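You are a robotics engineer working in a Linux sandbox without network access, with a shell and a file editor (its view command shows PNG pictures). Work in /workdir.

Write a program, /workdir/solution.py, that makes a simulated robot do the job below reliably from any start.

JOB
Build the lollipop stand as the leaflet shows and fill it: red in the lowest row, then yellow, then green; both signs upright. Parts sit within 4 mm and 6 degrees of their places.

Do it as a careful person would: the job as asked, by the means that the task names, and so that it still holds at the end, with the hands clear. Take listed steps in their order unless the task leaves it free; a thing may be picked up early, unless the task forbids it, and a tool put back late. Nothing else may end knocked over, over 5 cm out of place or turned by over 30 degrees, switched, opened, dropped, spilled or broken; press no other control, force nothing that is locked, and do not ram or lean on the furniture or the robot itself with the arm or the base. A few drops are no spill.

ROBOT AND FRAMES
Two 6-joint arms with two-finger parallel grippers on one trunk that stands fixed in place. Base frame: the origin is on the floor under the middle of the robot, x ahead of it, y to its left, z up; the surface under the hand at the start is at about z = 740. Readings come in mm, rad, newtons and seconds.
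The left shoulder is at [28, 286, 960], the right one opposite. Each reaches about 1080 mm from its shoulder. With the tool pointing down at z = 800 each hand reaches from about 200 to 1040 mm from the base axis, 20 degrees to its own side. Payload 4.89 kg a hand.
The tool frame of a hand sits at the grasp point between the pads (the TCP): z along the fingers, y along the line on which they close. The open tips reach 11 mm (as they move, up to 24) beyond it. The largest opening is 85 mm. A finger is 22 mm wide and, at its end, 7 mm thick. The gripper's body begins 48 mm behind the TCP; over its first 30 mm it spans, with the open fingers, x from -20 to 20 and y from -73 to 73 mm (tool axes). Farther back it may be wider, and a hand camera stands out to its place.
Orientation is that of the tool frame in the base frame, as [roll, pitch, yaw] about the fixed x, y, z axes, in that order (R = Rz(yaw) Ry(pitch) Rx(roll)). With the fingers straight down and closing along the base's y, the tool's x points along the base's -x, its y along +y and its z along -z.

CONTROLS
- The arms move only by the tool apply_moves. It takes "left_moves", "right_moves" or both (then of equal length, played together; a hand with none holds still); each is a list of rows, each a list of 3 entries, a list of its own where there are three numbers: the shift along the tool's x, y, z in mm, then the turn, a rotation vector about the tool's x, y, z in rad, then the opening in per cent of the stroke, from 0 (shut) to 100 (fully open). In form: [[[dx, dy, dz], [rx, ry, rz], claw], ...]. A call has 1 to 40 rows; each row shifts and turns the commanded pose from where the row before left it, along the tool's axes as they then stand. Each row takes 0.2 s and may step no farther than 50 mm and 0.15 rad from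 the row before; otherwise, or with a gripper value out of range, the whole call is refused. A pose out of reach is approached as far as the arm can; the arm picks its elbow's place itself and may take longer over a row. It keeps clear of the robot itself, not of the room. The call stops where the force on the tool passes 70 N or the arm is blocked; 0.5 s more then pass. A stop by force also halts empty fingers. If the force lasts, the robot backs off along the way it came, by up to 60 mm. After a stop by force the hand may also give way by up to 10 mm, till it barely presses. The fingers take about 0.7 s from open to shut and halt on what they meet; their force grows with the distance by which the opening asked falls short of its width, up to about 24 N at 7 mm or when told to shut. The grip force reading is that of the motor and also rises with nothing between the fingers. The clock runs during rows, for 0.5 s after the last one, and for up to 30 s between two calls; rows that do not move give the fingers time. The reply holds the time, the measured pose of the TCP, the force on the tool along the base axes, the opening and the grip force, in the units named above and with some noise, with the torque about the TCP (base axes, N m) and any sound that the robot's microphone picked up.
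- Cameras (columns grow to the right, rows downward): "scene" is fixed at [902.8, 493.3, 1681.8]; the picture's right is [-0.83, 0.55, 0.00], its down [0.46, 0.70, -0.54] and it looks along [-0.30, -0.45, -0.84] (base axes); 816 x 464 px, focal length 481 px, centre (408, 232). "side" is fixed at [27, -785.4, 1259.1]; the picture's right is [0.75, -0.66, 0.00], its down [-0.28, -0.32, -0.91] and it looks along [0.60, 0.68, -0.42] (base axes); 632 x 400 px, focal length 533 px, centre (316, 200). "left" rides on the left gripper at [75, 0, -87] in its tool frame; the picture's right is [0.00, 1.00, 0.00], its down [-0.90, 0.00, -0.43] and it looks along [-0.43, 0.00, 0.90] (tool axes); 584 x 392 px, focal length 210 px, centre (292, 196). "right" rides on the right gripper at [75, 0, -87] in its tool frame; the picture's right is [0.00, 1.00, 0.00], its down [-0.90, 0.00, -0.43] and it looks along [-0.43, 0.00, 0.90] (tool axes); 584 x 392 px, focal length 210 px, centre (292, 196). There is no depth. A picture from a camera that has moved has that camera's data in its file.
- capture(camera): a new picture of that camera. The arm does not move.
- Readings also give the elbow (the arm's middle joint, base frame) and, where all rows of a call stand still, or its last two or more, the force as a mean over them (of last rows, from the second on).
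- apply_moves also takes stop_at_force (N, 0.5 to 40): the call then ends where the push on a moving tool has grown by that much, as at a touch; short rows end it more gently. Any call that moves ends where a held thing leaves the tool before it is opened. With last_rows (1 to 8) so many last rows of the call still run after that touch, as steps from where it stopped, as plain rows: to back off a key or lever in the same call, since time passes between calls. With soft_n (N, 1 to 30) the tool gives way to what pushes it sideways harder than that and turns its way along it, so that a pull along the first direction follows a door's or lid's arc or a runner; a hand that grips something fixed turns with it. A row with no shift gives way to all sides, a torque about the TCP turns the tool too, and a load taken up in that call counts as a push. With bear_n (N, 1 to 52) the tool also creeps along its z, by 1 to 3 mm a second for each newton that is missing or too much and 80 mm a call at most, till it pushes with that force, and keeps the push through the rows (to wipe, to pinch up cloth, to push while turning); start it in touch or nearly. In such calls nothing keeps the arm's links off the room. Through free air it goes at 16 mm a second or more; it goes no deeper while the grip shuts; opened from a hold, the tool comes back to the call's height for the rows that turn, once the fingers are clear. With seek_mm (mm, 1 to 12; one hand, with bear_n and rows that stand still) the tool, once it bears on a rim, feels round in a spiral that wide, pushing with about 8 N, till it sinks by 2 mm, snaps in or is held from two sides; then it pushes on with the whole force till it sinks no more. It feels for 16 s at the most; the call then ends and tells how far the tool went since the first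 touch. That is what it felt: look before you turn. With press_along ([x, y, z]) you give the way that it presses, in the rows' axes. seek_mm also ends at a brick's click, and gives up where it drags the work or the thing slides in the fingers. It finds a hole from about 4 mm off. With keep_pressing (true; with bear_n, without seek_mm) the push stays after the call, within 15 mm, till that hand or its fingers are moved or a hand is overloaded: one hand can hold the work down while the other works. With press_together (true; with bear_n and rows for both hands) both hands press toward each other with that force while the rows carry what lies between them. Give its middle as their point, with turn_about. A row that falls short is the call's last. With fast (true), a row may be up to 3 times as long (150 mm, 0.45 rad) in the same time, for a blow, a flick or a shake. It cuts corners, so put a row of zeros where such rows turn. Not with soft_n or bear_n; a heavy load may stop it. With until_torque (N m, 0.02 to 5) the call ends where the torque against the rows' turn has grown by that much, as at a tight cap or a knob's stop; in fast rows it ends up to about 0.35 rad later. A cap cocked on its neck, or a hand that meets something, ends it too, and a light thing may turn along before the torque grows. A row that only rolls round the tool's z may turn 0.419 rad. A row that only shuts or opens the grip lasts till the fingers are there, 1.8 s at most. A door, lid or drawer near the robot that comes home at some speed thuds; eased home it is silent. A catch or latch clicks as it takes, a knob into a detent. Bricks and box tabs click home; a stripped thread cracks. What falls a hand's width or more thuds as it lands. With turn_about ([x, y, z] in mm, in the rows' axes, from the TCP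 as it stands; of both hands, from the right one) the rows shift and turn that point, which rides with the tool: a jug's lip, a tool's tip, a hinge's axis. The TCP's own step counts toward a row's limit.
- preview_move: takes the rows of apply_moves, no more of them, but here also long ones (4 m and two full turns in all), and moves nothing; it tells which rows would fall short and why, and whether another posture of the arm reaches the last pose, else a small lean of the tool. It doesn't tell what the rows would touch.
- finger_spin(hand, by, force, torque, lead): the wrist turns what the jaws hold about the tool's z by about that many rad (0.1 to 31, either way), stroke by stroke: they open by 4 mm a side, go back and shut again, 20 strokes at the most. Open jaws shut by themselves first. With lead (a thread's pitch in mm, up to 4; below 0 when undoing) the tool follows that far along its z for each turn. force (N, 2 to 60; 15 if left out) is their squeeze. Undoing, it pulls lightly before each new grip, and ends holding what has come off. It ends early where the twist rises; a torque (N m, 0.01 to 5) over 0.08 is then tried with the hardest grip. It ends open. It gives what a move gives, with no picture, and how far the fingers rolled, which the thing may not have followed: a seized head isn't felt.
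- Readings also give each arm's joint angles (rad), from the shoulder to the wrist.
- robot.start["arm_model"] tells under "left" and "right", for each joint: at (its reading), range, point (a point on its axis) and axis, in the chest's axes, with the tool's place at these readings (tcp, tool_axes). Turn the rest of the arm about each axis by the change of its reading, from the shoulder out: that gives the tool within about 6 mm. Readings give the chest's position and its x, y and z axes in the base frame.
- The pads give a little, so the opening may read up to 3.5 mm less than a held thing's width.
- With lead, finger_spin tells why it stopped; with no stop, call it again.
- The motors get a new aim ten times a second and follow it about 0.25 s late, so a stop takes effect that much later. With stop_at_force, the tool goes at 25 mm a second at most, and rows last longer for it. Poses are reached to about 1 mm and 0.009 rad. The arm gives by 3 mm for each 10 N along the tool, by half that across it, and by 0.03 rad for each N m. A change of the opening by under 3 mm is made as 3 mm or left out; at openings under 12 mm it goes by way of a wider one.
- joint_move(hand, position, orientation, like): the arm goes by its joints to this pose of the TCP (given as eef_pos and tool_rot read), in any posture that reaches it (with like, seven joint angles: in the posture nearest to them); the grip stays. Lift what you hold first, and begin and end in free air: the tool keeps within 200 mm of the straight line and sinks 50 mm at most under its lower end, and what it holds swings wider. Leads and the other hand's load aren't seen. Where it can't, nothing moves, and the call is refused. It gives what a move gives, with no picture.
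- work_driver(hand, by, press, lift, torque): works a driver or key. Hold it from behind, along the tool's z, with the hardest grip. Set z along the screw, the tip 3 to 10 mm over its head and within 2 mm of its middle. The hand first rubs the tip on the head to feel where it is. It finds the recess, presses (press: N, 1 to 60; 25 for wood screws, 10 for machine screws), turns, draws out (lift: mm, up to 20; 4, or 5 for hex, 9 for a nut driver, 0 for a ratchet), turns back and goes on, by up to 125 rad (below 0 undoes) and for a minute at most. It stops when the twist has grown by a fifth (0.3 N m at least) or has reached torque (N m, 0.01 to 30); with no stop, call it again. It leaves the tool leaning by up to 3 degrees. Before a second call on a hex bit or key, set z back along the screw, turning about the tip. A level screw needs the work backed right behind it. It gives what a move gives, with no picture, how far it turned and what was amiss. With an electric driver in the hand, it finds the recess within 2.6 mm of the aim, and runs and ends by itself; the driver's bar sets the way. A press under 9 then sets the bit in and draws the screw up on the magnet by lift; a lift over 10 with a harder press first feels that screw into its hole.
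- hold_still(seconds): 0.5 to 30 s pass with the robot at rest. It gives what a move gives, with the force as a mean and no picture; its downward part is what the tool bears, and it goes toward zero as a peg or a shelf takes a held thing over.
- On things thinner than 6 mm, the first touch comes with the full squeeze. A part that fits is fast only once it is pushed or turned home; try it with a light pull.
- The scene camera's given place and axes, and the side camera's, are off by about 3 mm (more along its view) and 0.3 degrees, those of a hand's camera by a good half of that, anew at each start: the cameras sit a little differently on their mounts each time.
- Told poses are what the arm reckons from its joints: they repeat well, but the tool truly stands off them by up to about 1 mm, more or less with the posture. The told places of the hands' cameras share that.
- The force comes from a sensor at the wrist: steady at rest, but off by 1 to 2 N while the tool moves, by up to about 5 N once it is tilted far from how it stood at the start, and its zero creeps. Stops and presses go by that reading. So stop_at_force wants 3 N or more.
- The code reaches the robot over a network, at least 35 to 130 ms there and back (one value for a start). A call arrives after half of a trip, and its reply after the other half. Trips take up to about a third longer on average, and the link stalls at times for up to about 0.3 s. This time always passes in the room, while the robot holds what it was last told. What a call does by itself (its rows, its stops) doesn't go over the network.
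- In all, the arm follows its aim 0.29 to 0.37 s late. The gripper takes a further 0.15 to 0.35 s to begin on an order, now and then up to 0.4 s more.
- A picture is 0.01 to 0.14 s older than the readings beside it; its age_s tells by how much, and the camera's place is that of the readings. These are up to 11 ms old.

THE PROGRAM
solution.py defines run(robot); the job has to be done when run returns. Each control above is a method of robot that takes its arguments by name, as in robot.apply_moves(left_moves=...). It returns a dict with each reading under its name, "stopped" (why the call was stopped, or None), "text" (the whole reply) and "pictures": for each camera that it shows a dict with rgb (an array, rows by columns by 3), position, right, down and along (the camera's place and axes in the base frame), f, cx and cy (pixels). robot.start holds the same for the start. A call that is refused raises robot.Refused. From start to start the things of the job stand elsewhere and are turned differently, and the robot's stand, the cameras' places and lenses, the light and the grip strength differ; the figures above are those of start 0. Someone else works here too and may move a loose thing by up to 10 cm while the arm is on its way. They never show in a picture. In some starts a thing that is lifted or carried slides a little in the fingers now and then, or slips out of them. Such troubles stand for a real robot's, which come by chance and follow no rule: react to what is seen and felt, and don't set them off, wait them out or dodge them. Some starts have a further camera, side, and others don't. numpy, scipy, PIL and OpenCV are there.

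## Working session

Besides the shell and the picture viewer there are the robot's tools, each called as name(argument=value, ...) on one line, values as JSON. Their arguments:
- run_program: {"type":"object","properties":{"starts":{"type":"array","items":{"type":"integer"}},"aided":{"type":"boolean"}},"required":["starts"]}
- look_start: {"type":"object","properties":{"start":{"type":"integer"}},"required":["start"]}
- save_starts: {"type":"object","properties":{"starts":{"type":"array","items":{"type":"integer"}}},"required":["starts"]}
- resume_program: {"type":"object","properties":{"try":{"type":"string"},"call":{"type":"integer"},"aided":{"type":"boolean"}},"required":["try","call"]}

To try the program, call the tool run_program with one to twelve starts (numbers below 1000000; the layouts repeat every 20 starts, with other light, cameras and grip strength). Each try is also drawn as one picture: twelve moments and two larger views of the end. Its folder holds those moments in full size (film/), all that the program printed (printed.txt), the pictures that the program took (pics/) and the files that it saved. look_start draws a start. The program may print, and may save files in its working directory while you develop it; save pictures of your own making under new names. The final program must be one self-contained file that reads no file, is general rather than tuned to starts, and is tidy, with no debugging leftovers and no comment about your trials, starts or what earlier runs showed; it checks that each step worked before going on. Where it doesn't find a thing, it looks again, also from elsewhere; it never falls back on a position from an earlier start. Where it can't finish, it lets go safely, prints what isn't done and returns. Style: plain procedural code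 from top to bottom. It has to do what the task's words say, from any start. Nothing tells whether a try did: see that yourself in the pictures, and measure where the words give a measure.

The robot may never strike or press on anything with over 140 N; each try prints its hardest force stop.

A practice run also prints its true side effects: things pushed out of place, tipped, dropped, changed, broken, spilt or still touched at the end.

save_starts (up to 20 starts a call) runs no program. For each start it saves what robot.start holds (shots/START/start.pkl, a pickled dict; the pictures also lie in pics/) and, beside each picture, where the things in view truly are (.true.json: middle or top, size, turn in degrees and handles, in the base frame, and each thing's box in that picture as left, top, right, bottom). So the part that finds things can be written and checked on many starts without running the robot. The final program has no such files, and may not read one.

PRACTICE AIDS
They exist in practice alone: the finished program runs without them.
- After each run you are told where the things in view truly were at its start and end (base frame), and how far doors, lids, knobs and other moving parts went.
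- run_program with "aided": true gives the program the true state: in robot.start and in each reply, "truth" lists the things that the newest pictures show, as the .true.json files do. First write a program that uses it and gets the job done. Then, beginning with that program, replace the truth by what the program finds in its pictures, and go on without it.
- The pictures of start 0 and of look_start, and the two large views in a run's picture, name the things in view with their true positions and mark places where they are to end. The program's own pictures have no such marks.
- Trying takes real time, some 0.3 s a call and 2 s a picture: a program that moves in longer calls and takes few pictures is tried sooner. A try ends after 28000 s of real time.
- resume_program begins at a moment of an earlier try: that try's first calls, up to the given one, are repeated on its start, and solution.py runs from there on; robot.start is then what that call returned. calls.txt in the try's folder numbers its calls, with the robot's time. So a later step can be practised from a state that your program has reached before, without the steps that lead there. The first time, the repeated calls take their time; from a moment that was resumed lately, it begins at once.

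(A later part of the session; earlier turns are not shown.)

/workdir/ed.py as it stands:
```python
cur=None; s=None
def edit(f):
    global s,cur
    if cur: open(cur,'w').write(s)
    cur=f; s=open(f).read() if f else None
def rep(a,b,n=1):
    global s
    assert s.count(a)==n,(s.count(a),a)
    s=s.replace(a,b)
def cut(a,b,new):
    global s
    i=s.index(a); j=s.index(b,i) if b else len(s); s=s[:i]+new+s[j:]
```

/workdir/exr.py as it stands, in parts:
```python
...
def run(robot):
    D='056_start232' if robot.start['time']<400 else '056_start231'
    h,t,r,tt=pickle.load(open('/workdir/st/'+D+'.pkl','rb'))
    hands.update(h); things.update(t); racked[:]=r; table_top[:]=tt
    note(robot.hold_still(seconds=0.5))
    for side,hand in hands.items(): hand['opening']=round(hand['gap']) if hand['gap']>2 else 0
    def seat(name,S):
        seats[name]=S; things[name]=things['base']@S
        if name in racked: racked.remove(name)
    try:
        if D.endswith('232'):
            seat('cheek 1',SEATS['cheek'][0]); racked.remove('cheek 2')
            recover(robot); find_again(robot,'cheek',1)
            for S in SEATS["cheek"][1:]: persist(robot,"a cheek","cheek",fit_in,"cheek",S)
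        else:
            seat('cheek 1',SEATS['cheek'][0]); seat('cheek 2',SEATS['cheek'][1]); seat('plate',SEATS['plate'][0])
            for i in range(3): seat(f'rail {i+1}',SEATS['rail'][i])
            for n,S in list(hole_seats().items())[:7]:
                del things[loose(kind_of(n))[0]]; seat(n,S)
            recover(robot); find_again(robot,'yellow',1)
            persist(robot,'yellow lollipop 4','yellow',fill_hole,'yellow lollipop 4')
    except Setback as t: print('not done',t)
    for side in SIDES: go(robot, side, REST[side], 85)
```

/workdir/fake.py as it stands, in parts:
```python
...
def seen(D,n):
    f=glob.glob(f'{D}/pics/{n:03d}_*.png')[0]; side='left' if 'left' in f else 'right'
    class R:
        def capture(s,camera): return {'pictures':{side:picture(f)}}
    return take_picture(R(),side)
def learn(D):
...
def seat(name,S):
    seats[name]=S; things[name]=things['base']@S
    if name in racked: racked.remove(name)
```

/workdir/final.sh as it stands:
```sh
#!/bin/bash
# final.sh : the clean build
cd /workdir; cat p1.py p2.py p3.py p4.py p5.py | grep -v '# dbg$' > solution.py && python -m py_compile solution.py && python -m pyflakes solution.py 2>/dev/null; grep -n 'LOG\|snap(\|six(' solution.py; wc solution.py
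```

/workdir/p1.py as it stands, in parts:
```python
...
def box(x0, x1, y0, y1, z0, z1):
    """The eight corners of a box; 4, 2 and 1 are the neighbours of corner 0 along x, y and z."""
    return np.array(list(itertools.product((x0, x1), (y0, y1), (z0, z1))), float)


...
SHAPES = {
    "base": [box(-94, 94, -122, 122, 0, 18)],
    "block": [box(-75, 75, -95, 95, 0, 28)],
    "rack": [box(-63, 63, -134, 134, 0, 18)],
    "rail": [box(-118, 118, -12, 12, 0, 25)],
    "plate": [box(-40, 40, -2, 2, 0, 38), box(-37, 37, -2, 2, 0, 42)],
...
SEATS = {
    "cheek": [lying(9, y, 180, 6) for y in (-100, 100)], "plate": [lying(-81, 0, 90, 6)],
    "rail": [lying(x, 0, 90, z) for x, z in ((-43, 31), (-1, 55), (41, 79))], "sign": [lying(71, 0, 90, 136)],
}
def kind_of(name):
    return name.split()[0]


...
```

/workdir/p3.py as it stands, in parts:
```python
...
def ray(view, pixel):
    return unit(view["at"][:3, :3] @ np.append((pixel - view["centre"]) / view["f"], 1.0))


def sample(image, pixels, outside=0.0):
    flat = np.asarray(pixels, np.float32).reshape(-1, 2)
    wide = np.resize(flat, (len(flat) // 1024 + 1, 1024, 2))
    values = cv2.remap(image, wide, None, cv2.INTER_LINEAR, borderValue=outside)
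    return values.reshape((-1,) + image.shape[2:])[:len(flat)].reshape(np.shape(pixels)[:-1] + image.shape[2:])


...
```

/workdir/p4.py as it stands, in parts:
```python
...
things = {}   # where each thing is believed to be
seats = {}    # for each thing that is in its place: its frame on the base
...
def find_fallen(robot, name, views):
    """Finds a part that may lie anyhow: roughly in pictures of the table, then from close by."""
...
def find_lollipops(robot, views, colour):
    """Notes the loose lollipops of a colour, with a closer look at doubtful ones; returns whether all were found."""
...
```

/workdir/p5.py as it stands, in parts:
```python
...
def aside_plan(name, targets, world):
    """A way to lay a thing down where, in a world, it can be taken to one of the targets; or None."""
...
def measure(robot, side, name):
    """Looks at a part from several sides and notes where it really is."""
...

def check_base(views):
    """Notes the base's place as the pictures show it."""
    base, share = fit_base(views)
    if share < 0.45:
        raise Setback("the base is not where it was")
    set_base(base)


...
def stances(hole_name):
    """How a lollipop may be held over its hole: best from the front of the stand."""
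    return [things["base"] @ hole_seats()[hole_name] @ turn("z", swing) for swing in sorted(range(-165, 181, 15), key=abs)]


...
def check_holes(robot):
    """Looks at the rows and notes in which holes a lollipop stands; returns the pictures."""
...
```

View /workdir/v/ends.png

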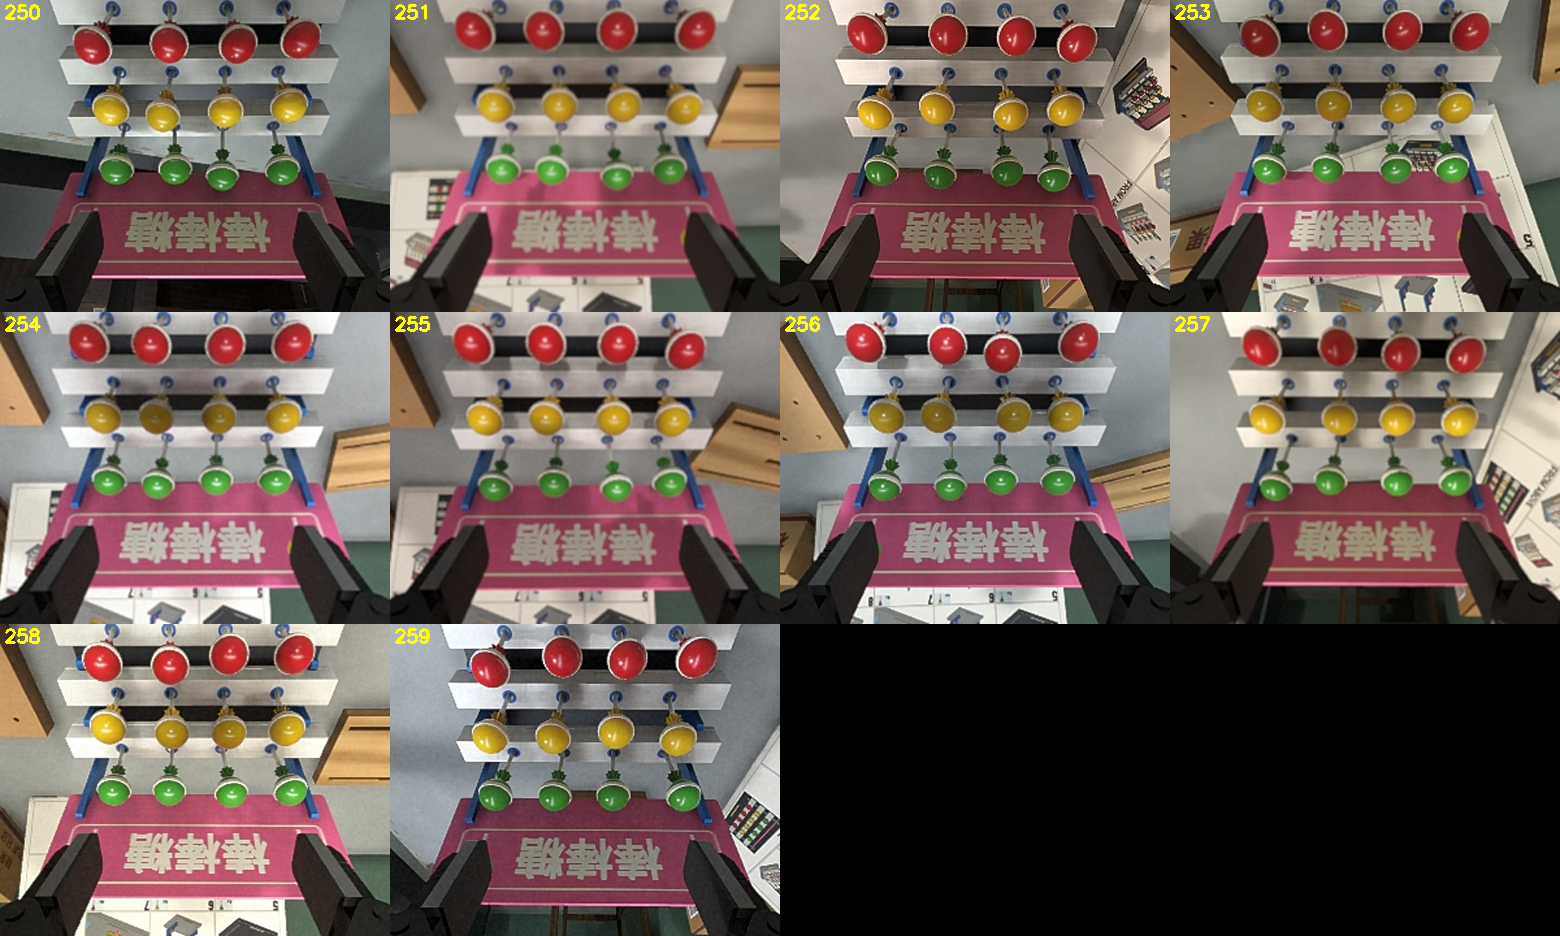

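```bash
cd /workdir && cat > chk.py <<'EOF'
import numpy as np,sys
# base(x,y,yaw); cheeks; plate; sign; rails (low..high) as (x,y,z,yaw); reds; yellows as (x,y)
def check(n,b,cheeks,plate,sign,rails,reds,yellows):
    a=np.radians(b[2]+90); R=np.array([[np.cos(a),np.sin(a)],[-np.sin(a),np.cos(a)]]); loc=lambda p:R@(np.array(p[:2])-b[:2])
    def err(p,seats,z,yaw,mod):
        d=min(np.linalg.norm(np.r_[loc(p)-s,p[2]-z]) for s in seats); return d,abs((p[3]-b[2]-yaw+mod/2)%mod-mod/2)
    E=[err(c,[(9,100),(9,-100)],826,90,360) for c in cheeks]+[err(plate,[(-81,0)],767,0,180),err(sign,[(71,0)],923,0,180)]
    E+=[err(r,[(x,0)],z,0,180) for r,x,z in zip(rails,(-43,-1,41),(783,807,831))]
    L=[]
    for row,r in ((reds,rails[0]),(yellows,rails[1])):
        holes=[loc(r)+(0,y) for y in (-69,-23,23,69)]; k=[int(np.argmin([np.linalg.norm(loc(p)-h) for h in holes])) for p in row]
        assert sorted(k)==[0,1,2,3]; L+=[np.linalg.norm(loc(p)-holes[i]) for p,i in zip(row,k)]
    print(n,'parts max %.1f mm %.0f deg;'%tuple(np.max(E,0)),'lollipop middles max %.1f mm off their holes'%max(L))
exec(open(sys.argv[1]).read())
EOF
cat > e074.txt <<'EOF'
check(250,(406,-44,103),[(420,-144,826,-167),(374,51,826,-167)],(485,-26,767,103),(337,-60,923,103),[(447,-35,783,103),(406,-45,807,103),(366,-54,831,103)],[(451,-60),(440,-15),(462,-103),(429,34)],[(424,-110),(399,-21),(411,-66),(392,20)])
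check(251,(659,58,-92),[(671,158,826,-2),(665,-42,826,-2)],(577,60,767,-92),(730,55,923,-92),[(616,59,783,-92),(658,58,807,-92),(700,57,831,88)],[(616,130),(611,-12),(614,81),(613,34)],[(654,-9),(657,83),(660,128),(656,37)])
check(252,(671,-80,-179),[(771,-87,826,-89),(571,-90,826,-89)],(670,1,767,-179),(672,-150,923,-179),[(671,-37,783,-179),(671,-79,807,-179),(672,-121,831,-179)],[(600,-36),(696,-34),(740,-36),(650,-35)],[(738,-76),(696,-79),(645,-77),(599,-81)])
check(253,(670,-33,-114),[(720,55,826,-24),(638,-128,826,-24)],(597,1,767,-114),(735,-62,923,-114),[(632,-15,783,-114),(670,-33,807,-114),(708,-49,831,-114)],[(620,-35),(604,-78),(640,9),(659,50)],[(639,-95),(679,-9),(697,31),(659,-51)])
check(254,(600,-15,-90),[(609,85,826,0),(610,-115,826,0)],(519,-15,767,-90),(672,-15,923,-90),[(558,-15,783,-90),(600,-14,807,-90),(642,-15,831,-90)],[(556,-84),(556,-40),(556,53),(557,7)],[(598,6),(598,52),(598,-81),(598,-39)])
check(255,(598,-117,-89),[(605,-17,826,1),(607,-217,826,1)],(516,-119,767,-89),(668,-115,923,-89),[(554,-117,783,-89),(597,-116,807,-89),(639,-117,831,-89)],[(551,-94),(552,-188),(553,-48),(552,-141)],[(594,-50),(595,-141),(594,-94),(595,-187)])
check(256,(576,-16,-95),[(594,83,826,-5),(577,-117,826,-5)],(496,-10,767,-95),(648,-22,923,-95),[(534,-12,783,85),(576,-16,807,-95),(618,-20,831,-95)],[(538,57),(538,8),(532,-33),(526,-83)],[(569,-82),(572,-41),(576,10),(580,51)])
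check(257,(650,29,176),[(750,13,826,-94),(550,25,826,-94)],(655,109,767,176),(646,-43,923,177),[(653,71,783,-3),(650,29,807,177),(647,-13,831,177)],[(722,66),(583,77),(677,69),(632,74)],[(629,32),(579,35),(674,30),(720,27)])
check(258,(600,-65,-90),[(609,35,826,0),(609,-165,826,0)],(519,-65,767,-90),(671,-65,923,-90),[(558,-65,783,-90),(599,-65,807,90),(641,-65,831,90)],[(556,2),(556,-43),(560,-86),(559,-132)],[(600,-42),(598,2),(600,-85),(598,-131)])
check(259,(589,110,-179),[(689,103,826,-89),(489,99,826,-89)],(588,191,767,1),(591,39,923,-179),[(589,152,783,-179),(590,111,807,1),(590,69,831,-179)],[(613,154),(568,154),(659,156),(521,149)],[(565,110),(656,111),(519,109),(610,113)])
EOF
python chk.py e074.txt; grep -n "^HOLES" solution.py
```

```text
250 parts max 1.6 mm 0 deg; lollipop middles max 3.3 mm off their holes
251 parts max 1.3 mm 0 deg; lollipop middles max 3.3 mm off their holes
252 parts max 1.0 mm 0 deg; lollipop middles max 3.8 mm off their holes
253 parts max 1.5 mm 0 deg; lollipop middles max 3.4 mm off their holes
254 parts max 1.4 mm 0 deg; lollipop middles max 3.6 mm off their holes
255 parts max 1.8 mm 0 deg; lollipop middles max 3.8 mm off their holes
256 parts max 1.3 mm 0 deg; lollipop middles max 3.7 mm off their holes
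257 parts max 2.0 mm 1 deg; lollipop middles max 3.0 mm off their holes
258 parts max 1.0 mm 0 deg; lollipop middles max 3.2 mm off their holes
259 parts max 1.2 mm 0 deg; lollipop middles max 3.4 mm off their holes
106:HOLES = (-69.0, -23.0, 23.0, 69.0)
```

```bash
cd /workdir && export OMP_NUM_THREADS=1 && grep -n "ray(" p?.py | grep -v "array(" ; cat > t20.py <<'EOF'
import traceback,warnings
exec(open('fake.py').read())
def LOG(*a): pass
def built():
    learn('runs/056_start231')
    for n in list(things):
        if kind_of(n)=='rail': del things[n]
    seat('cheek 1',SEATS['cheek'][0]); seat('cheek 2',SEATS['cheek'][1]); seat('plate',SEATS['plate'][0])
    for i in range(3): seat(f'rail {i+1}',SEATS['rail'][i])
def look(*a): return []
V=[]
def attempt(tag,f):
    built()
    try: r=f(); print(tag,'ok')
    except Setback as t: print(tag,'setback',t)
    except Exception as e: print(tag,'CRASH',repr(e)[:100],traceback.extract_tb(e.__traceback__)[2:4])
attempt('measure cheek',lambda:measure(None,'left','cheek 1'))
attempt('measure rail',lambda:measure(None,'left','rail 1'))
attempt('check_base',lambda:check_base([]))
attempt('holes',lambda:check_holes(None))
built(); V=[seen('runs/056_start231',n) for n in (501,503,505)]
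attempt('fallen sign',lambda:find_fallen(None,'sign',V))
attempt('fallen rail',lambda:(things.pop('rail 3'),seats.pop('rail 3'),find_fallen(None,'rail 3',V)))
attempt('lolly',lambda:find_lollipops(None,V,'yellow'))
def nospace():
    things['wall']=np.eye(4); SHAPES['wall']=[box(-2000,2000,-2000,2000,700,745)]
    return aside_plan('red 1',stances('red lollipop 1'),things)
attempt('no spare place',nospace)
EOF
python t20.py 2>&1 | tail -20
```

```text
p3.py:15:def ray(view, pixel):
measure cheek setback it is not where it should be
measure rail setback it is not where it should be
check_base setback the base is not where it was
holes ok
Traceback (most recent call last):
  File "/workdir/t20.py", line 21, in <module>
    built(); V=[seen('runs/056_start231',n) for n in (501,503,505)]
                ~~~~^^^^^^^^^^^^^^^^^^^^^^^
  File "<string>", line 10, in seen
IndexError: list index out of range
```

```bash
cd /workdir && sed -n 1,156p p1.py
```

```text
"""Builds the lollipop stand in the leaflet's order and fills it. Lengths in mm, angles in degrees."""
import itertools

import cv2
import numpy as np
from scipy.optimize import least_squares
from scipy.spatial.transform import Rotation

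# ---------------------------------------------------------------- frames

TABLE = 740.0
UP = np.array([0.0, 0.0, 1.0])


def unit(v):
    return v / np.linalg.norm(v, axis=-1, keepdims=True)


def frame(position=(0, 0, 0), rotation=np.eye(3)):
    T = np.eye(4)
    T[:3, :3], T[:3, 3] = rotation, position
    return T


def shift(x=0.0, y=0.0, z=0.0):
    return frame((x, y, z))


def turn(axis, degrees):
    i, j = {"x": (1, 2), "y": (2, 0), "z": (0, 1)}[axis]
    c, s = np.cos(np.radians(degrees)), np.sin(np.radians(degrees))
    T = np.eye(4)
    T[i, i], T[i, j], T[j, i], T[j, j] = c, -s, s, c
    return T


def nudge(six):
    """A frame from three shifts and a rotation vector in degrees."""
    return frame(six[:3], cv2.Rodrigues(np.radians(np.asarray(six[3:], float)))[0])


def inverse(T):
    return frame(-T[:3, :3].T @ T[:3, 3], T[:3, :3].T)


def carry(T, points):
    return np.asarray(points, float) @ T[:3, :3].T + T[:3, 3]


def lying(x, y, yaw, z=TABLE):
    return shift(x, y, z) @ turn("z", yaw)


def pointing(position, direction):
    """A frame with z along a direction and x as nearly upward as it can be."""
    z = unit(np.asarray(direction, float))
    y = unit(np.cross(z, UP + [1e-3, 0, 0]))
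    return frame(position, np.array([np.cross(y, z), y, z]).T)


def heading(v):
    return np.degrees(np.arctan2(v[1], v[0]))


def between(a, b):
    return np.degrees(np.arccos(np.clip(np.sum(unit(a) * unit(b), axis=-1), -1, 1)))


def apart(A, B):
    """Distance and angle between two frames."""
    cosine = (np.trace(A[:3, :3].T @ B[:3, :3]) - 1) / 2
    return np.linalg.norm(A[:3, 3] - B[:3, 3]), np.degrees(np.arccos(np.clip(cosine, -1, 1)))


def box(x0, x1, y0, y1, z0, z1):
    """The eight corners of a box; 4, 2 and 1 are the neighbours of corner 0 along x, y and z."""
    return np.array(list(itertools.product((x0, x1), (y0, y1), (z0, z1))), float)


# Tool pointing down, with its camera on the +x side.
DOWN = turn("x", 180)
DIRECTIONS = np.array([(turn("z", a) @ turn("y", dip))[:3, 0] for dip in range(-39, 90, 3)
                       for a in np.arange(0, 360, 1.5 / np.cos(np.radians(dip)))])

# ---------------------------------------------------------------- the parts
# Each part has its origin under its middle. The base's x runs from front to back; the other parts
# have x along their length (a cheek's toward its low end) and y through their thickness.

SHAPES = {
    "base": [box(-94, 94, -122, 122, 0, 18)],
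    "block": [box(-75, 75, -95, 95, 0, 28)],
    "rack": [box(-63, 63, -134, 134, 0, 18)],
    "rail": [box(-118, 118, -12, 12, 0, 25)],
    "plate": [box(-40, 40, -2, 2, 0, 38), box(-37, 37, -2, 2, 0, 42)],
    "sign": [box(-118, 118, -2, 2, 0, 85), box(-113, 113, -2, 2, 0, 90), box(-108, 108, -2, 2, 0, 95)],
    "cheek": [box(a, b, -3, 3, 0, top) for a, b, top in (
        (-72, -64.5, 160), (-59.5, -52, 160), (-72, -52, 140), (-72, -44.6, 85), (-72, -10, 78), (-19.4, -10, 85),
        (-72, -2.6, 61), (-72, 32, 54), (22.6, 32, 61), (-72, 39.4, 37), (-72, 72, 30), (64.6, 72, 37))],
    # The leaflet, from the middle of its foot, with its prop and the wall behind it; and the carton on its right.
    "leaflet": [carry(turn("y", 30), box(0, 6, -212, 212, 0, 308)), box(150, 260, -212, 212, 0, 268), box(205, 400, -1100, 900, 0, 900)],
    "carton": [box(0, 230, -640, -212, 0, 125)],
}
BACKDROP = ("leaflet", "carton")
COLOURS = ("green", "yellow", "red")
SHAPES.update({colour: [box(-11, 11, -11, 11, -12, 12), box(-2, 2, -2, 2, 12, 71)] for colour in COLOURS})
HOLES = (-69.0, -23.0, 23.0, 69.0)
BLOCK_HOLES = np.array([(x, y, 28.0) for x in (-50, 0, 50) for y in HOLES])
RAIL_HOLES = np.array([(x, 0.0, 25.0) for x in HOLES])
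BALL, STICK, STICK_RADIUS, HOLE_DEPTH = 12.5, 71.0, 2.0, 17.0
WRAPPER = ((0, 12.0), (6, 8.3), (11, 4.8), (16, 3.3), (20, 4.5))

# Where the parts stand in the rack, and where they belong on the base.
IN_RACK = {
    "cheek 1": lying(-45, 40, 90, 6), "cheek 2": lying(1, 40, 90, 6),
    "plate": lying(-45, -85, 90, 6), "sign": lying(45, 0, 90, 6),
}
SEATS = {
    "cheek": [lying(9, y, 180, 6) for y in (-100, 100)], "plate": [lying(-81, 0, 90, 6)],
    "rail": [lying(x, 0, 90, z) for x, z in ((-43, 31), (-1, 55), (41, 79))], "sign": [lying(71, 0, 90, 136)],
}


def kind_of(name):
    return name.split()[0]


def middle_of(name):
    corners = np.vstack(SHAPES[kind_of(name)])
    return (corners.min(0) + corners.max(0)) / 2


def turned(name, axis, degrees):
    """A turn of a part about an axis through its middle."""
    return shift(*middle_of(name)) @ turn(axis, degrees) @ shift(*-middle_of(name))


def pieces_of(name, T):
    return [carry(T, piece) for piece in SHAPES[kind_of(name)]]


# ---------------------------------------------------------------- the hand

def tip_reach(gap):
    """How far the finger tips stand beyond the TCP at an opening."""
    return np.sqrt(57.15 ** 2 - (gap / 2 - 4.9) ** 2) - 32.4


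def hand_outline(gap):
    """Convex pieces, in the tool frame, that cover the hand as its own camera sees it."""
    face, tip = gap / 2, tip_reach(gap)
    pieces = [box(-21, 21, -42, 42, -80, -47)]
    for side in (-1, 1):
        pad = box(-11, 11, face, face + 12, tip - 38, tip)
        link = np.vstack([box(-15, 15, face - 3, face + 33, tip - 52, tip - 38), box(-20, 20, 5, 72, -80, -60)])
        pieces += [pad * [1, side, 1], link * [1, side, 1]]
    return pieces
```

```bash
cd /workdir && export OMP_NUM_THREADS=1 && ls runs/056_start231/pics | grep "^5[0-2].*png" | head -8 | tr '\n' ' '; sed -i "s/for n in (501,503,505)\]/for n in [number(f) for f in sorted(glob.glob('runs\/056_start231\/pics\/5[0-2]*.png'))[:4]]]/" t20.py && python t20.py 2>&1 | tail -8 | cut -c1-400
```

```text
500_right.png 510_right.png 512_right.png 515_right.png 517_right.png 522_left.png 525_left.png 528_left.png measure cheek setback it is not where it should be
measure rail setback it is not where it should be
check_base setback the base is not where it was
holes ok
fallen sign ok
fallen rail ok
lolly ok
no spare place ok
```

```bash
cd /workdir && grep -n '#\|"""' solution.py | cut -c1-190 | grep -i "start\|trial\|earlier\|run \|runs\|tested\|dbg\|todo\|practice\|sim" ; grep -n "print(" solution.py | cut -c1-140; grep -n "time.sleep\|import os\|open(" solution.py
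```

```text
86:# Each part has its origin under its middle. The base's x runs from front to back; the other parts
1643:            print(f"It could not be put back: {trouble}")
2006:            print(f"{what}: {trouble}")
2034:                print(f"looking over the table: {trouble}")
2048:        print("The stand is built and filled.")
2050:        print(f"Not done: {trouble}, and the steps after it.")
2055:            print(f"The {side} arm is not at rest: {trouble}")
```

```bash
cd /workdir && python - <<'EOF'
exec(open('ed.py').read())
edit('p3.py')
cut('def ray(view, pixel):','def sample(','')
edit(None)
EOF
./final.sh && diff solution.py good_074.py; cp solution.py cand_075.py; mkdir -p old/c16 && cp p?.py old/c16/
```

```text
  2051  14206 105821 solution.py
343a344,347
> def ray(view, pixel):
>     return unit(view["at"][:3, :3] @ np.append((pixel - view["centre"]) / view["f"], 1.0))
> 
> 
```

run_program(starts=[240,241,242,243,244,245,246,247,248,249])

```text
start 240: the program ran to its end; ended at 1496 s after 740 calls; force stops 0; side effects: none; picture: runs/075_start240/film.png
truly, at the start (base frame, mm): stand base middle [503.0, -7.0, 749.0], turned -92.0 degrees; stepped cheek middle [766.0, 315.0, 826.0], turned -107.0 degrees; stepped cheek middle [722.0, 328.0, 826.0], turned -107.0 degrees; price plate middle [686.0, 209.0, 767.0], turned -107.0 degrees; pink sign middle [797.0, 264.0, 793.0], turned -107.0 degrees; white rail middle [547.0, 263.0, 752.0], turned -92.0 degrees; strawberry lollipop middle [819.0, -335.0, 748.0], turned -89.0 degrees; strawberry lollipop middle [664.0, 8.0, 748.0], turned 20.0 degrees; strawberry lollipop middle [753.0, -193.0, 748.0], turned 80.0 degrees; strawberry lollipop middle [659.0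, -102.0, 748.0], turned 90.0 degrees; white rail middle [618.0, 305.0, 752.0], turned -90.0 degrees; lemon lollipop middle [781.0, -445.0, 748.0], turned 177.0 degrees; lemon lollipop middle [737.0, 56.0, 748.0], turned 77.0 degrees; lemon lollipop middle [804.0, -265.0, 748.0], turned 162.0 degrees; lemon lollipop middle [636.0, -449.0, 748.0], turned -30.0 degrees; white rail middle [421.0, 286.0, 752.0], turned 125.0 degrees
truly, at the end (base frame, mm): stand base middle [503.0, -7.0, 749.0], turned -92.0 degrees; stepped cheek middle [515.0, 92.0, 826.0], turned -2.0 degrees; stepped cheek middle [509.0, -108.0, 826.0], turned -2.0 degrees; price plate middle [422.0, -5.0, 767.0], turned -92.0 degrees; pink sign middle [574.0, -10.0, 923.0], turned -92.0 degrees; white rail middle [461.0, -6.0, 783.0], turned -92.0 degrees; strawberry lollipop middle [463.0, 63.0, 821.0], turned -108.0 degrees; strawberry lollipop middle [461.0, -73.0, 821.0], turned 103.0 degrees; strawberry lollipop middle [460.0, 15.0, 821.0], turned 88.0 degrees; strawberry lollipop middle [458.0, -31.0, 821.0], turned 102.0 degrees; white rail middle [544.0, -9.0, 831.0], turned -92.0 degrees; lemon lollipop middle [504.0, -31.0, 845.0], turned 74.0 degrees; lemon lollipop middle [504.0, 63.0, 845.0], turned 73.0 degrees; lemon lollipop middle [505.0, 13.0, 845.0], turned 104.0 degrees; lemon lollipop middle [503.0, -79.0, 845.0], turned 73.0 degrees; white rail middle [502.0, -8.0, 807.0], turned 88.0 degrees
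a rail: the fingers met something on their way
red lollipop 4: it does not stand in its hole
red lollipop 4: it slipped out of the fingers
The stand is built and filled.

start 241: the program ran to its end; ended at 1186 s after 610 calls; force stops 0; side effects: none; picture: runs/075_start241/film.png
truly, at the start (base frame, mm): stand base middle [600.0, 35.0, 749.0], turned -90.0 degrees; stepped cheek middle [820.0, 386.0, 826.0], turned -89.0 degrees; stepped cheek middle [774.0, 385.0, 826.0], turned -89.0 degrees; price plate middle [775.0, 260.0, 767.0], turned -89.0 degrees; pink sign middle [864.0, 346.0, 793.0], turned -89.0 degrees; white rail middle [448.0, 305.0, 752.0], turned -78.0 degrees; strawberry lollipop middle [608.0, -450.0, 748.0], turned 117.0 degrees; strawberry lollipop middle [441.0, 81.0, 748.0], turned 144.0 degrees; strawberry lollipop middle [359.0, -101.0, 748.0], turned 80.0 degrees; strawberry lollipop middle [744.0, -307.0, 748.0], turned 120.0 degrees; white rail middle [558.0, 311.0, 752.0], turned -81.0 degrees; lemon lollipop middle [465.0, -165.0, 748.0], turned -176.0 degrees; lemon lollipop middle [372.0, -238.0, 748.0], turned 106.0 degrees; lemon lollipop middle [720.0, -188.0, 748.0], turned 175.0 degrees; lemon lollipop middle [645.0, -129.0, 748.0], turned 89.0 degrees; white rail middle [663.0, 310.0, 752.0], turned -67.0 degrees
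truly, at the end (base frame, mm): stand base middle [600.0, 35.0, 749.0], turned -90.0 degrees; stepped cheek middle [609.0, 135.0, 826.0], turned 0.0 degrees; stepped cheek middle [609.0, -65.0, 826.0], turned 0.0 degrees; price plate middle [519.0, 35.0, 767.0], turned -90.0 degrees; pink sign middle [672.0, 36.0, 923.0], turned -90.0 degrees; white rail middle [642.0, 36.0, 831.0], turned -90.0 degrees; strawberry lollipop middle [559.0, 15.0, 821.0], turned 105.0 degrees; strawberry lollipop middle [555.0, 57.0, 821.0], turned 46.0 degrees; strawberry lollipop middle [558.0, -33.0, 821.0], turned 105.0 degrees; strawberry lollipop middle [556.0, 106.0, 821.0], turned 104.0 degrees; white rail middle [600.0, 35.0, 807.0], turned -90.0 degrees; lemon lollipop middle [598.0, -32.0, 845.0], turned 75.0 degrees; lemon lollipop middle [597.0, 13.0, 845.0], turned 77.0 degrees; lemon lollipop middle [597.0, 60.0, 845.0], turned 75.0 degrees; lemon lollipop middle [597.0, 106.0, 845.0], turned 75.0 degrees; white rail middle [557.0, 36.0, 783.0], turned -90.0 degrees
The stand is built and filled.

start 242: the program ran to its end; ended at 1260 s after 616 calls; force stops 0; side effects: none; picture: runs/075_start242/film.png
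truly, at the start (base frame, mm): stand base middle [707.0, 101.0, 749.0], turned -87.0 degrees; stepped cheek middle [871.0, 426.0, 826.0], turned -91.0 degrees; stepped cheek middle [825.0, 427.0, 826.0], turned -91.0 degrees; price plate middle [824.0, 302.0, 767.0], turned -91.0 degrees; pink sign middle [915.0, 385.0, 793.0], turned -91.0 degrees; white rail middle [639.0, 395.0, 752.0], turned 86.0 degrees; strawberry lollipop middle [869.0, -273.0, 748.0], turned -37.0 degrees; strawberry lollipop middle [755.0, -69.0, 748.0], turned -74.0 degrees; strawberry lollipop middle [603.0, -378.0, 748.0], turned -144.0 degrees; strawberry lollipop middle [869.0, -198.0, 748.0], turned 128.0 degrees; white rail middle [753.0, 367.0, 752.0], turned 97.0 degrees; lemon lollipop middle [484.0, 52.0, 748.0], turned -15.0 degrees; lemon lollipop middle [862.0, 47.0, 748.0], turned 72.0 degrees; lemon lollipop middle [715.0, -404.0, 748.0], turned 112.0 degrees; lemon lollipop middle [730.0, -298.0, 764.0], turned -75.0 degrees; white rail middle [459.0, 419.0, 752.0], turned 59.0 degrees
truly, at the end (base frame, mm): stand base middle [707.0, 101.0, 749.0], turned -87.0 degrees; stepped cheek middle [711.0, 201.0, 826.0], turned 3.0 degrees; stepped cheek middle [721.0, 2.0, 826.0], turned 3.0 degrees; price plate middle [626.0, 97.0, 767.0], turned -87.0 degrees; pink sign middle [778.0, 105.0, 923.0], turned -87.0 degrees; white rail middle [664.0, 99.0, 783.0], turned 93.0 degrees; strawberry lollipop middle [661.0, 120.0, 821.0], turned 49.0 degrees; strawberry lollipop middle [664.0, 79.0, 821.0], turned 77.0 degrees; strawberry lollipop middle [665.0, 31.0, 821.0], turned 78.0 degrees; strawberry lollipop middle [658.0, 169.0, 821.0], turned 108.0 degrees; white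 rail middle [748.0, 103.0, 831.0], turned 93.0 degrees; lemon lollipop middle [707.0, 34.0, 845.0], turned 108.0 degrees; lemon lollipop middle [701.0, 172.0, 845.0], turned 48.0 degrees; lemon lollipop middle [705.0, 76.0, 845.0], turned 78.0 degrees; lemon lollipop middle [702.0, 124.0, 845.0], turned -129.0 degrees; white rail middle [706.0, 101.0, 807.0], turned 93.0 degrees
a rail: it is not where it was seen
The stand is built and filled.

start 243: the program ran to its end; ended at 2083 s after 1022 calls; force stops 0; side effects: none; picture: runs/075_start243/film.png
truly, at the start (base frame, mm): stand base middle [474.0, 105.0, 749.0], turned -167.0 degrees; stepped cheek middle [782.0, 434.0, 826.0], turned -110.0 degrees; stepped cheek middle [739.0, 450.0, 826.0], turned -110.0 degrees; price plate middle [696.0, 332.0, 767.0], turned -110.0 degrees; pink sign middle [810.0, 382.0, 793.0], turned -110.0 degrees; white rail middle [450.0, 415.0, 752.0], turned -75.0 degrees; strawberry lollipop middle [581.0, -373.0, 748.0], turned 105.0 degrees; strawberry lollipop middle [712.0, 66.0, 748.0], turned -150.0 degrees; strawberry lollipop middle [482.0, -161.0, 748.0], turned -126.0 degrees; strawberry lollipop middle [762.0, -215.0, 748.0], turned -129.0 degrees; white rail middle [539.0, 395.0, 752.0], turned -85.0 degrees; lemon lollipop middle [490.0, -342.0, 748.0], turned -87.0 degrees; lemon lollipop middle [768.0, 189.0, 748.0], turned -64.0 degrees; lemon lollipop middle [541.0, -63.0, 748.0], turned -98.0 degrees; lemon lollipop middle [727.0, -41.0, 748.0], turned 101.0 degrees; white rail middle [602.0, 425.0, 752.0], turned -95.0 degrees
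truly, at the end (base frame, mm): stand base middle [475.0, 105.0, 749.0], turned -167.0 degrees; stepped cheek middle [574.0, 118.0, 826.0], turned -77.0 degrees; stepped cheek middle [379.0, 74.0, 826.0], turned -77.0 degrees; price plate middle [456.0, 183.0, 767.0], turned -167.0 degrees; pink sign middle [490.0, 35.0, 923.0], turned 13.0 degrees; white rail middle [475.0, 105.0, 807.0], turned -167.0 degrees; strawberry lollipop middle [489.0, 153.0, 821.0], turned -2.0 degrees; strawberry lollipop middle [443.0, 143.0, 821.0], turned 26.0 degrees; strawberry lollipop middle [398.0, 133.0, 821.0], turned -32.0 degrees; strawberry lollipop middle [532.0, 163.0, 821.0], turned -32.0 degrees; white rail middle [465.0, 146.0, 783.0], turned -167.0 degrees; lemon lollipop middle [541.0, 122.0, 845.0], turned 118.0 degrees; lemon lollipop middle [408.0, 92.0, 845.0], turned -16.0 degrees; lemon lollipop middle [454.0, 103.0, 845.0], turned -2.0 degrees; lemon lollipop middle [496.0, 112.0, 845.0], turned 29.0 degrees; white rail middle [484.0, 64.0, 831.0], turned -167.0 degrees
a rail: it slipped out of the fingers
yellow lollipop 4: it slipped out of the fingers
the sign: it slipped out of the fingers
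The stand is built and filled.

start 244: the program ran to its end; ended at 1136 s after 569 calls; force stops 0; side effects: none; picture: runs/075_start244/film.png
truly, at the start (base frame, mm): stand base middle [750.0, 35.0, 749.0], turned -90.0 degrees; stepped cheek middle [919.0, 400.0, 826.0], turned -75.0 degrees; stepped cheek middle [875.0, 388.0, 826.0], turned -75.0 degrees; price plate middle [907.0, 268.0, 767.0], turned -75.0 degrees; pink sign middle [972.0, 373.0, 793.0], turned -75.0 degrees; white rail middle [525.0, 297.0, 752.0], turned -59.0 degrees; strawberry lollipop middle [600.0, -18.0, 748.0], turned -88.0 degrees; strawberry lollipop middle [596.0, -258.0, 748.0], turned -5.0 degrees; strawberry lollipop middle [860.0, -204.0, 748.0], turned 32.0 degrees; strawberry lollipop middle [690.0, -133.0, 748.0], turned -44.0 degrees; white rail middle [727.0, 297.0, 752.0], turned -86.0 degrees; lemon lollipop middle [858.0, -437.0, 748.0], turned -87.0 degrees; lemon lollipop middle [922.0, -94.0, 748.0], turned -135.0 degrees; lemon lollipop middle [508.0, -95.0, 748.0], turned 153.0 degrees; lemon lollipop middle [932.0, -198.0, 748.0], turned 42.0 degrees; white rail middle [792.0, 373.0, 752.0], turned 96.0 degrees
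truly, at the end (base frame, mm): stand base middle [750.0, 35.0, 749.0], turned -90.0 degrees; stepped cheek middle [759.0, 135.0, 826.0], turned 0.0 degrees; stepped cheek middle [760.0, -65.0, 826.0], turned 0.0 degrees; price plate middle [669.0, 35.0, 767.0], turned -90.0 degrees; pink sign middle [821.0, 35.0, 923.0], turned -90.0 degrees; white rail middle [708.0, 35.0, 783.0], turned -90.0 degrees; strawberry lollipop middle [706.0, -32.0, 821.0], turned 75.0 degrees; strawberry lollipop middle [708.0, 15.0, 821.0], turned 104.0 degrees; strawberry lollipop middle [706.0, 60.0, 821.0], turned 90.0 degrees; strawberry lollipop middle [705.0, 104.0, 821.0], turned 77.0 degrees; white rail middle [750.0, 36.0, 807.0], turned -90.0 degrees; lemon lollipop middle [747.0, 10.0, 845.0], turned 75.0 degrees; lemon lollipop middle [748.0, 106.0, 845.0], turned 105.0 degrees; lemon lollipop middle [752.0, -31.0, 845.0], turned 76.0 degrees; lemon lollipop middle [747.0, 56.0, 845.0], turned 75.0 degrees; white rail middle [791.0, 35.0, 831.0], turned 90.0 degrees
The stand is built and filled.

start 245: the program ran to its end; ended at 1323 s after 665 calls; force stops 0; side effects: none; picture: runs/075_start245/film.png
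truly, at the start (base frame, mm): stand base middle [600.0, -15.0, 749.0], turned -90.0 degrees; stepped cheek middle [751.0, 349.0, 826.0], turned -100.0 degrees; stepped cheek middle [706.0, 357.0, 826.0], turned -100.0 degrees; price plate middle [685.0, 234.0, 767.0], turned -100.0 degrees; pink sign middle [788.0, 303.0, 793.0], turned -100.0 degrees; white rail middle [388.0, 129.0, 752.0], turned 65.0 degrees; strawberry lollipop middle [417.0, -46.0, 748.0], turned 89.0 degrees; strawberry lollipop middle [763.0, -247.0, 748.0], turned 78.0 degrees; strawberry lollipop middle [748.0, -285.0, 748.0], turned 26.0 degrees; strawberry lollipop middle [488.0, -196.0, 748.0], turned 6.0 degrees; white rail middle [534.0, 244.0, 752.0], turned -88.0 degrees; lemon lollipop middle [397.0, -125.0, 748.0], turned 76.0 degrees; lemon lollipop middle [757.0, -49.0, 748.0], turned 27.0 degrees; lemon lollipop middle [775.0, -164.0, 748.0], turned 7.0 degrees; lemon lollipop middle [395.0, -198.0, 748.0], turned -54.0 degrees; white rail middle [599.0, 268.0, 752.0], turned -90.0 degrees
truly, at the end (base frame, mm): stand base middle [600.0, -15.0, 749.0], turned -90.0 degrees; stepped cheek middle [609.0, 85.0, 826.0], turned 0.0 degrees; stepped cheek middle [609.0, -115.0, 826.0], turned 0.0 degrees; price plate middle [519.0, -15.0, 767.0], turned -90.0 degrees; pink sign middle [672.0, -15.0, 923.0], turned -90.0 degrees; white rail middle [558.0, -15.0, 783.0], turned 90.0 degrees; strawberry lollipop middle [560.0, -82.0, 821.0], turned 106.0 degrees; strawberry lollipop middle [555.0, 53.0, 821.0], turned 106.0 degrees; strawberry lollipop middle [557.0, 8.0, 821.0], turned 77.0 degrees; strawberry lollipop middle [556.0, -36.0, 821.0], turned 107.0 degrees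; white rail middle [641.0, -14.0, 831.0], turned -90.0 degrees; lemon lollipop middle [598.0, -82.0, 845.0], turned 106.0 degrees; lemon lollipop middle [598.0, 10.0, 845.0], turned 77.0 degrees; lemon lollipop middle [598.0, -40.0, 845.0], turned 75.0 degrees; lemon lollipop middle [598.0, 56.0, 845.0], turned 59.0 degrees; white rail middle [600.0, -15.0, 807.0], turned -90.0 degrees
a rail: the fingers did not close on it
The stand is built and filled.

start 246: the program ran to its end; ended at 1246 s after 588 calls; force stops 0; side effects: none; picture: runs/075_start246/film.png
truly, at the start (base frame, mm): stand base middle [650.0, -115.0, 749.0], turned -90.0 degrees; stepped cheek middle [875.0, 226.0, 826.0], turned -117.0 degrees; stepped cheek middle [834.0, 247.0, 826.0], turned -117.0 degrees; price plate middle [777.0, 137.0, 767.0], turned -117.0 degrees; pink sign middle [896.0, 170.0, 793.0], turned -117.0 degrees; white rail middle [408.0, 222.0, 752.0], turned -56.0 degrees; strawberry lollipop middle [765.0, -299.0, 748.0], turned 13.0 degrees; strawberry lollipop middle [443.0, -263.0, 748.0], turned -41.0 degrees; strawberry lollipop middle [790.0, -439.0, 748.0], turned 116.0 degrees; strawberry lollipop middle [686.0, -608.0, 748.0], turned -103.0 degrees; white rail middle [526.0, 148.0, 752.0], turned -85.0 degrees; lemon lollipop middle [435.0, -385.0, 748.0], turned 45.0 degrees; lemon lollipop middle [805.0, -12.0, 748.0], turned 85.0 degrees; lemon lollipop middle [631.0, -272.0, 748.0], turned 83.0 degrees; lemon lollipop middle [461.0, -170.0, 748.0], turned -137.0 degrees; white rail middle [665.0, 172.0, 752.0], turned -102.0 degrees
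truly, at the end (base frame, mm): stand base middle [650.0, -115.0, 749.0], turned -90.0 degrees; stepped cheek middle [659.0, -15.0, 826.0], turned 0.0 degrees; stepped cheek middle [659.0, -214.0, 826.0], turned 0.0 degrees; price plate middle [569.0, -115.0, 767.0], turned -90.0 degrees; pink sign middle [721.0, -114.0, 923.0], turned -90.0 degrees; white rail middle [692.0, -115.0, 831.0], turned -90.0 degrees; strawberry lollipop middle [605.0, -135.0, 821.0], turned 74.0 degrees; strawberry lollipop middle [606.0, -46.0, 821.0], turned 76.0 degrees; strawberry lollipop middle [606.0, -91.0, 821.0], turned 90.0 degrees; strawberry lollipop middle [605.0, -181.0, 821.0], turned 74.0 degrees; white rail middle [650.0, -115.0, 807.0], turned -90.0 degrees; lemon lollipop middle [648.0, -137.0, 845.0], turned 105.0 degrees; lemon lollipop middle [647.0, -46.0, 845.0], turned 103.0 degrees; lemon lollipop middle [647.0, -93.0, 845.0], turned 75.0 degrees; lemon lollipop middle [647.0, -185.0, 845.0], turned 76.0 degrees; white rail middle [607.0, -115.0, 783.0], turned -90.0 degrees
The stand is built and filled.

start 247: the program ran to its end; ended at 1310 s after 622 calls; force stops 0; side effects: none; picture: runs/075_start247/film.png
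truly, at the start (base frame, mm): stand base middle [483.0, -86.0, 749.0], turned 155.0 degrees; stepped cheek middle [814.0, 255.0, 826.0], turned -98.0 degrees; stepped cheek middle [768.0, 262.0, 826.0], turned -98.0 degrees; price plate middle [750.0, 138.0, 767.0], turned -98.0 degrees; pink sign middle [851.0, 210.0, 793.0], turned -98.0 degrees; white rail middle [428.0, 194.0, 752.0], turned 109.0 degrees; strawberry lollipop middle [737.0, -86.0, 748.0], turned 155.0 degrees; strawberry lollipop middle [557.0, -492.0, 748.0], turned 154.0 degrees; strawberry lollipop middle [631.0, -541.0, 748.0], turned 78.0 degrees; strawberry lollipop middle [652.0, -489.0, 748.0], turned 101.0 degrees; white rail middle [569.0, 239.0, 752.0], turned -84.0 degrees; lemon lollipop middle [758.0, -313.0, 748.0], turned 155.0 degrees; lemon lollipop middle [799.0, -99.0, 748.0], turned -86.0 degrees; lemon lollipop middle [559.0, -355.0, 748.0], turned 173.0 degrees; lemon lollipop middle [429.0, -367.0, 748.0], turned -139.0 degrees; white rail middle [678.0, 271.0, 752.0], turned -87.0 degrees
truly, at the end (base frame, mm): stand base middle [483.0, -86.0, 749.0], turned 155.0 degrees; stepped cheek middle [570.0, -136.0, 826.0], turned -115.0 degrees; stepped cheek middle [388.0, -52.0, 826.0], turned -115.0 degrees; price plate middle [516.0, -12.0, 767.0], turned -25.0 degrees; pink sign middle [453.0, -150.0, 923.0], turned 155.0 degrees; white rail middle [483.0, -85.0, 807.0], turned -25.0 degrees; strawberry lollipop middle [522.0, -59.0, 821.0], turned 21.0 degrees; strawberry lollipop middle [483.0, -37.0, 821.0], turned -38.0 degrees; strawberry lollipop middle [436.0, -20.0, 821.0], turned -10.0 degrees; strawberry lollipop middle [565.0, -77.0, 821.0], turned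 -100.0 degrees; white rail middle [501.0, -47.0, 783.0], turned -25.0 degrees; lemon lollipop middle [420.0, -54.0, 845.0], turned -11.0 degrees; lemon lollipop middle [463.0, -78.0, 845.0], turned -9.0 degrees; lemon lollipop middle [504.0, -92.0, 845.0], turned -10.0 degrees; lemon lollipop middle [545.0, -111.0, 845.0], turned -39.0 degrees; white rail middle [465.0, -123.0, 831.0], turned 155.0 degrees
The stand is built and filled.

start 248: the program ran to its end; ended at 1275 s after 641 calls; force stops 0; side effects: none; picture: runs/075_start248/film.png
truly, at the start (base frame, mm): stand base middle [632.0, -41.0, 749.0], turned -88.0 degrees; stepped cheek middle [873.0, 251.0, 826.0], turned -112.0 degrees; stepped cheek middle [831.0, 268.0, 826.0], turned -112.0 degrees; price plate middle [784.0, 153.0, 767.0], turned -112.0 degrees; pink sign middle [899.0, 198.0, 793.0], turned -112.0 degrees; white rail middle [481.0, 302.0, 752.0], turned -87.0 degrees; strawberry lollipop middle [409.0, -154.0, 748.0], turned -41.0 degrees; strawberry lollipop middle [722.0, -195.0, 748.0], turned 99.0 degrees; strawberry lollipop middle [426.0, -270.0, 748.0], turned 40.0 degrees; strawberry lollipop middle [727.0, -491.0, 748.0], turned 164.0 degrees; white rail middle [491.0, 19.0, 752.0], turned 84.0 degrees; lemon lollipop middle [493.0, -461.0, 748.0], turned -1.0 degrees; lemon lollipop middle [533.0, -299.0, 768.0], turned 81.0 degrees; lemon lollipop middle [657.0, -506.0, 748.0], turned 34.0 degrees; lemon lollipop middle [703.0, -246.0, 752.0], turned -93.0 degrees; white rail middle [667.0, 294.0, 752.0], turned 64.0 degrees
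truly, at the end (base frame, mm): stand base middle [632.0, -41.0, 749.0], turned -88.0 degrees; stepped cheek middle [639.0, 59.0, 826.0], turned 2.0 degrees; stepped cheek middle [645.0, -141.0, 826.0], turned 2.0 degrees; price plate middle [552.0, -44.0, 767.0], turned -88.0 degrees; pink sign middle [704.0, -39.0, 923.0], turned -88.0 degrees; white rail middle [632.0, -41.0, 807.0], turned -88.0 degrees; strawberry lollipop middle [586.0, 27.0, 821.0], turned 76.0 degrees; strawberry lollipop middle [587.0, -22.0, 821.0], turned 92.0 degrees; strawberry lollipop middle [590.0, -109.0, 821.0], turned 107.0 degrees; strawberry lollipop middle [589.0, -64.0, 821.0], turned 60.0 degrees; white rail middle [590.0, -43.0, 783.0], turned 92.0 degrees; lemon lollipop middle [632.0, -108.0, 845.0], turned 106.0 degrees; lemon lollipop middle [631.0, -18.0, 845.0], turned 49.0 degrees; lemon lollipop middle [631.0, -63.0, 845.0], turned 47.0 degrees; lemon lollipop middle [628.0, 28.0, 845.0], turned 76.0 degrees; white rail middle [674.0, -40.0, 831.0], turned 92.0 degrees
yellow lollipop 3: it is not where it was seen
yellow lollipop 4: no grasp is free
The stand is built and filled.

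start 249: the program ran to its end; ended at 1176 s after 588 calls; force stops 0; side effects: none; picture: runs/075_start249/film.png
truly, at the start (base frame, mm): stand base middle [600.0, 85.0, 749.0], turned -90.0 degrees; stepped cheek middle [683.0, 433.0, 826.0], turned -106.0 degrees; stepped cheek middle [638.0, 446.0, 826.0], turned -106.0 degrees; price plate middle [604.0, 325.0, 767.0], turned -106.0 degrees; pink sign middle [714.0, 383.0, 793.0], turned -106.0 degrees; white rail middle [523.0, 404.0, 752.0], turned 85.0 degrees; strawberry lollipop middle [427.0, -57.0, 748.0], turned -122.0 degrees; strawberry lollipop middle [730.0, -199.0, 748.0], turned 86.0 degrees; strawberry lollipop middle [769.0, -343.0, 748.0], turned 179.0 degrees; strawberry lollipop middle [348.0, -183.0, 748.0], turned -91.0 degrees; white rail middle [336.0, 278.0, 752.0], turned 136.0 degrees; lemon lollipop middle [381.0, -94.0, 748.0], turned 149.0 degrees; lemon lollipop middle [409.0, 84.0, 748.0], turned -145.0 degrees; lemon lollipop middle [524.0, -87.0, 748.0], turned 116.0 degrees; lemon lollipop middle [747.0, 167.0, 748.0], turned -57.0 degrees; white rail middle [862.0, 360.0, 752.0], turned 90.0 degrees
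truly, at the end (base frame, mm): stand base middle [600.0, 85.0, 749.0], turned -90.0 degrees; stepped cheek middle [609.0, 185.0, 826.0], turned 0.0 degrees; stepped cheek middle [609.0, -15.0, 826.0], turned 0.0 degrees; price plate middle [519.0, 85.0, 767.0], turned -90.0 degrees; pink sign middle [671.0, 85.0, 923.0], turned -90.0 degrees; white rail middle [558.0, 85.0, 783.0], turned 90.0 degrees; strawberry lollipop middle [555.0, 64.0, 821.0], turned 75.0 degrees; strawberry lollipop middle [557.0, 155.0, 821.0], turned 44.0 degrees; strawberry lollipop middle [556.0, 15.0, 821.0], turned 75.0 degrees; strawberry lollipop middle [555.0, 110.0, 821.0], turned 75.0 degrees; white rail middle [641.0, 85.0, 831.0], turned 90.0 degrees; lemon lollipop middle [601.0, 65.0, 845.0], turned 75.0 degrees; lemon lollipop middle [597.0, 19.0, 845.0], turned 76.0 degrees; lemon lollipop middle [598.0, 155.0, 845.0], turned 105.0 degrees; lemon lollipop middle [597.0, 106.0, 845.0], turned 43.0 degrees; white rail middle [599.0, 85.0, 807.0], turned 90.0 degrees
The stand is built and filled.
```

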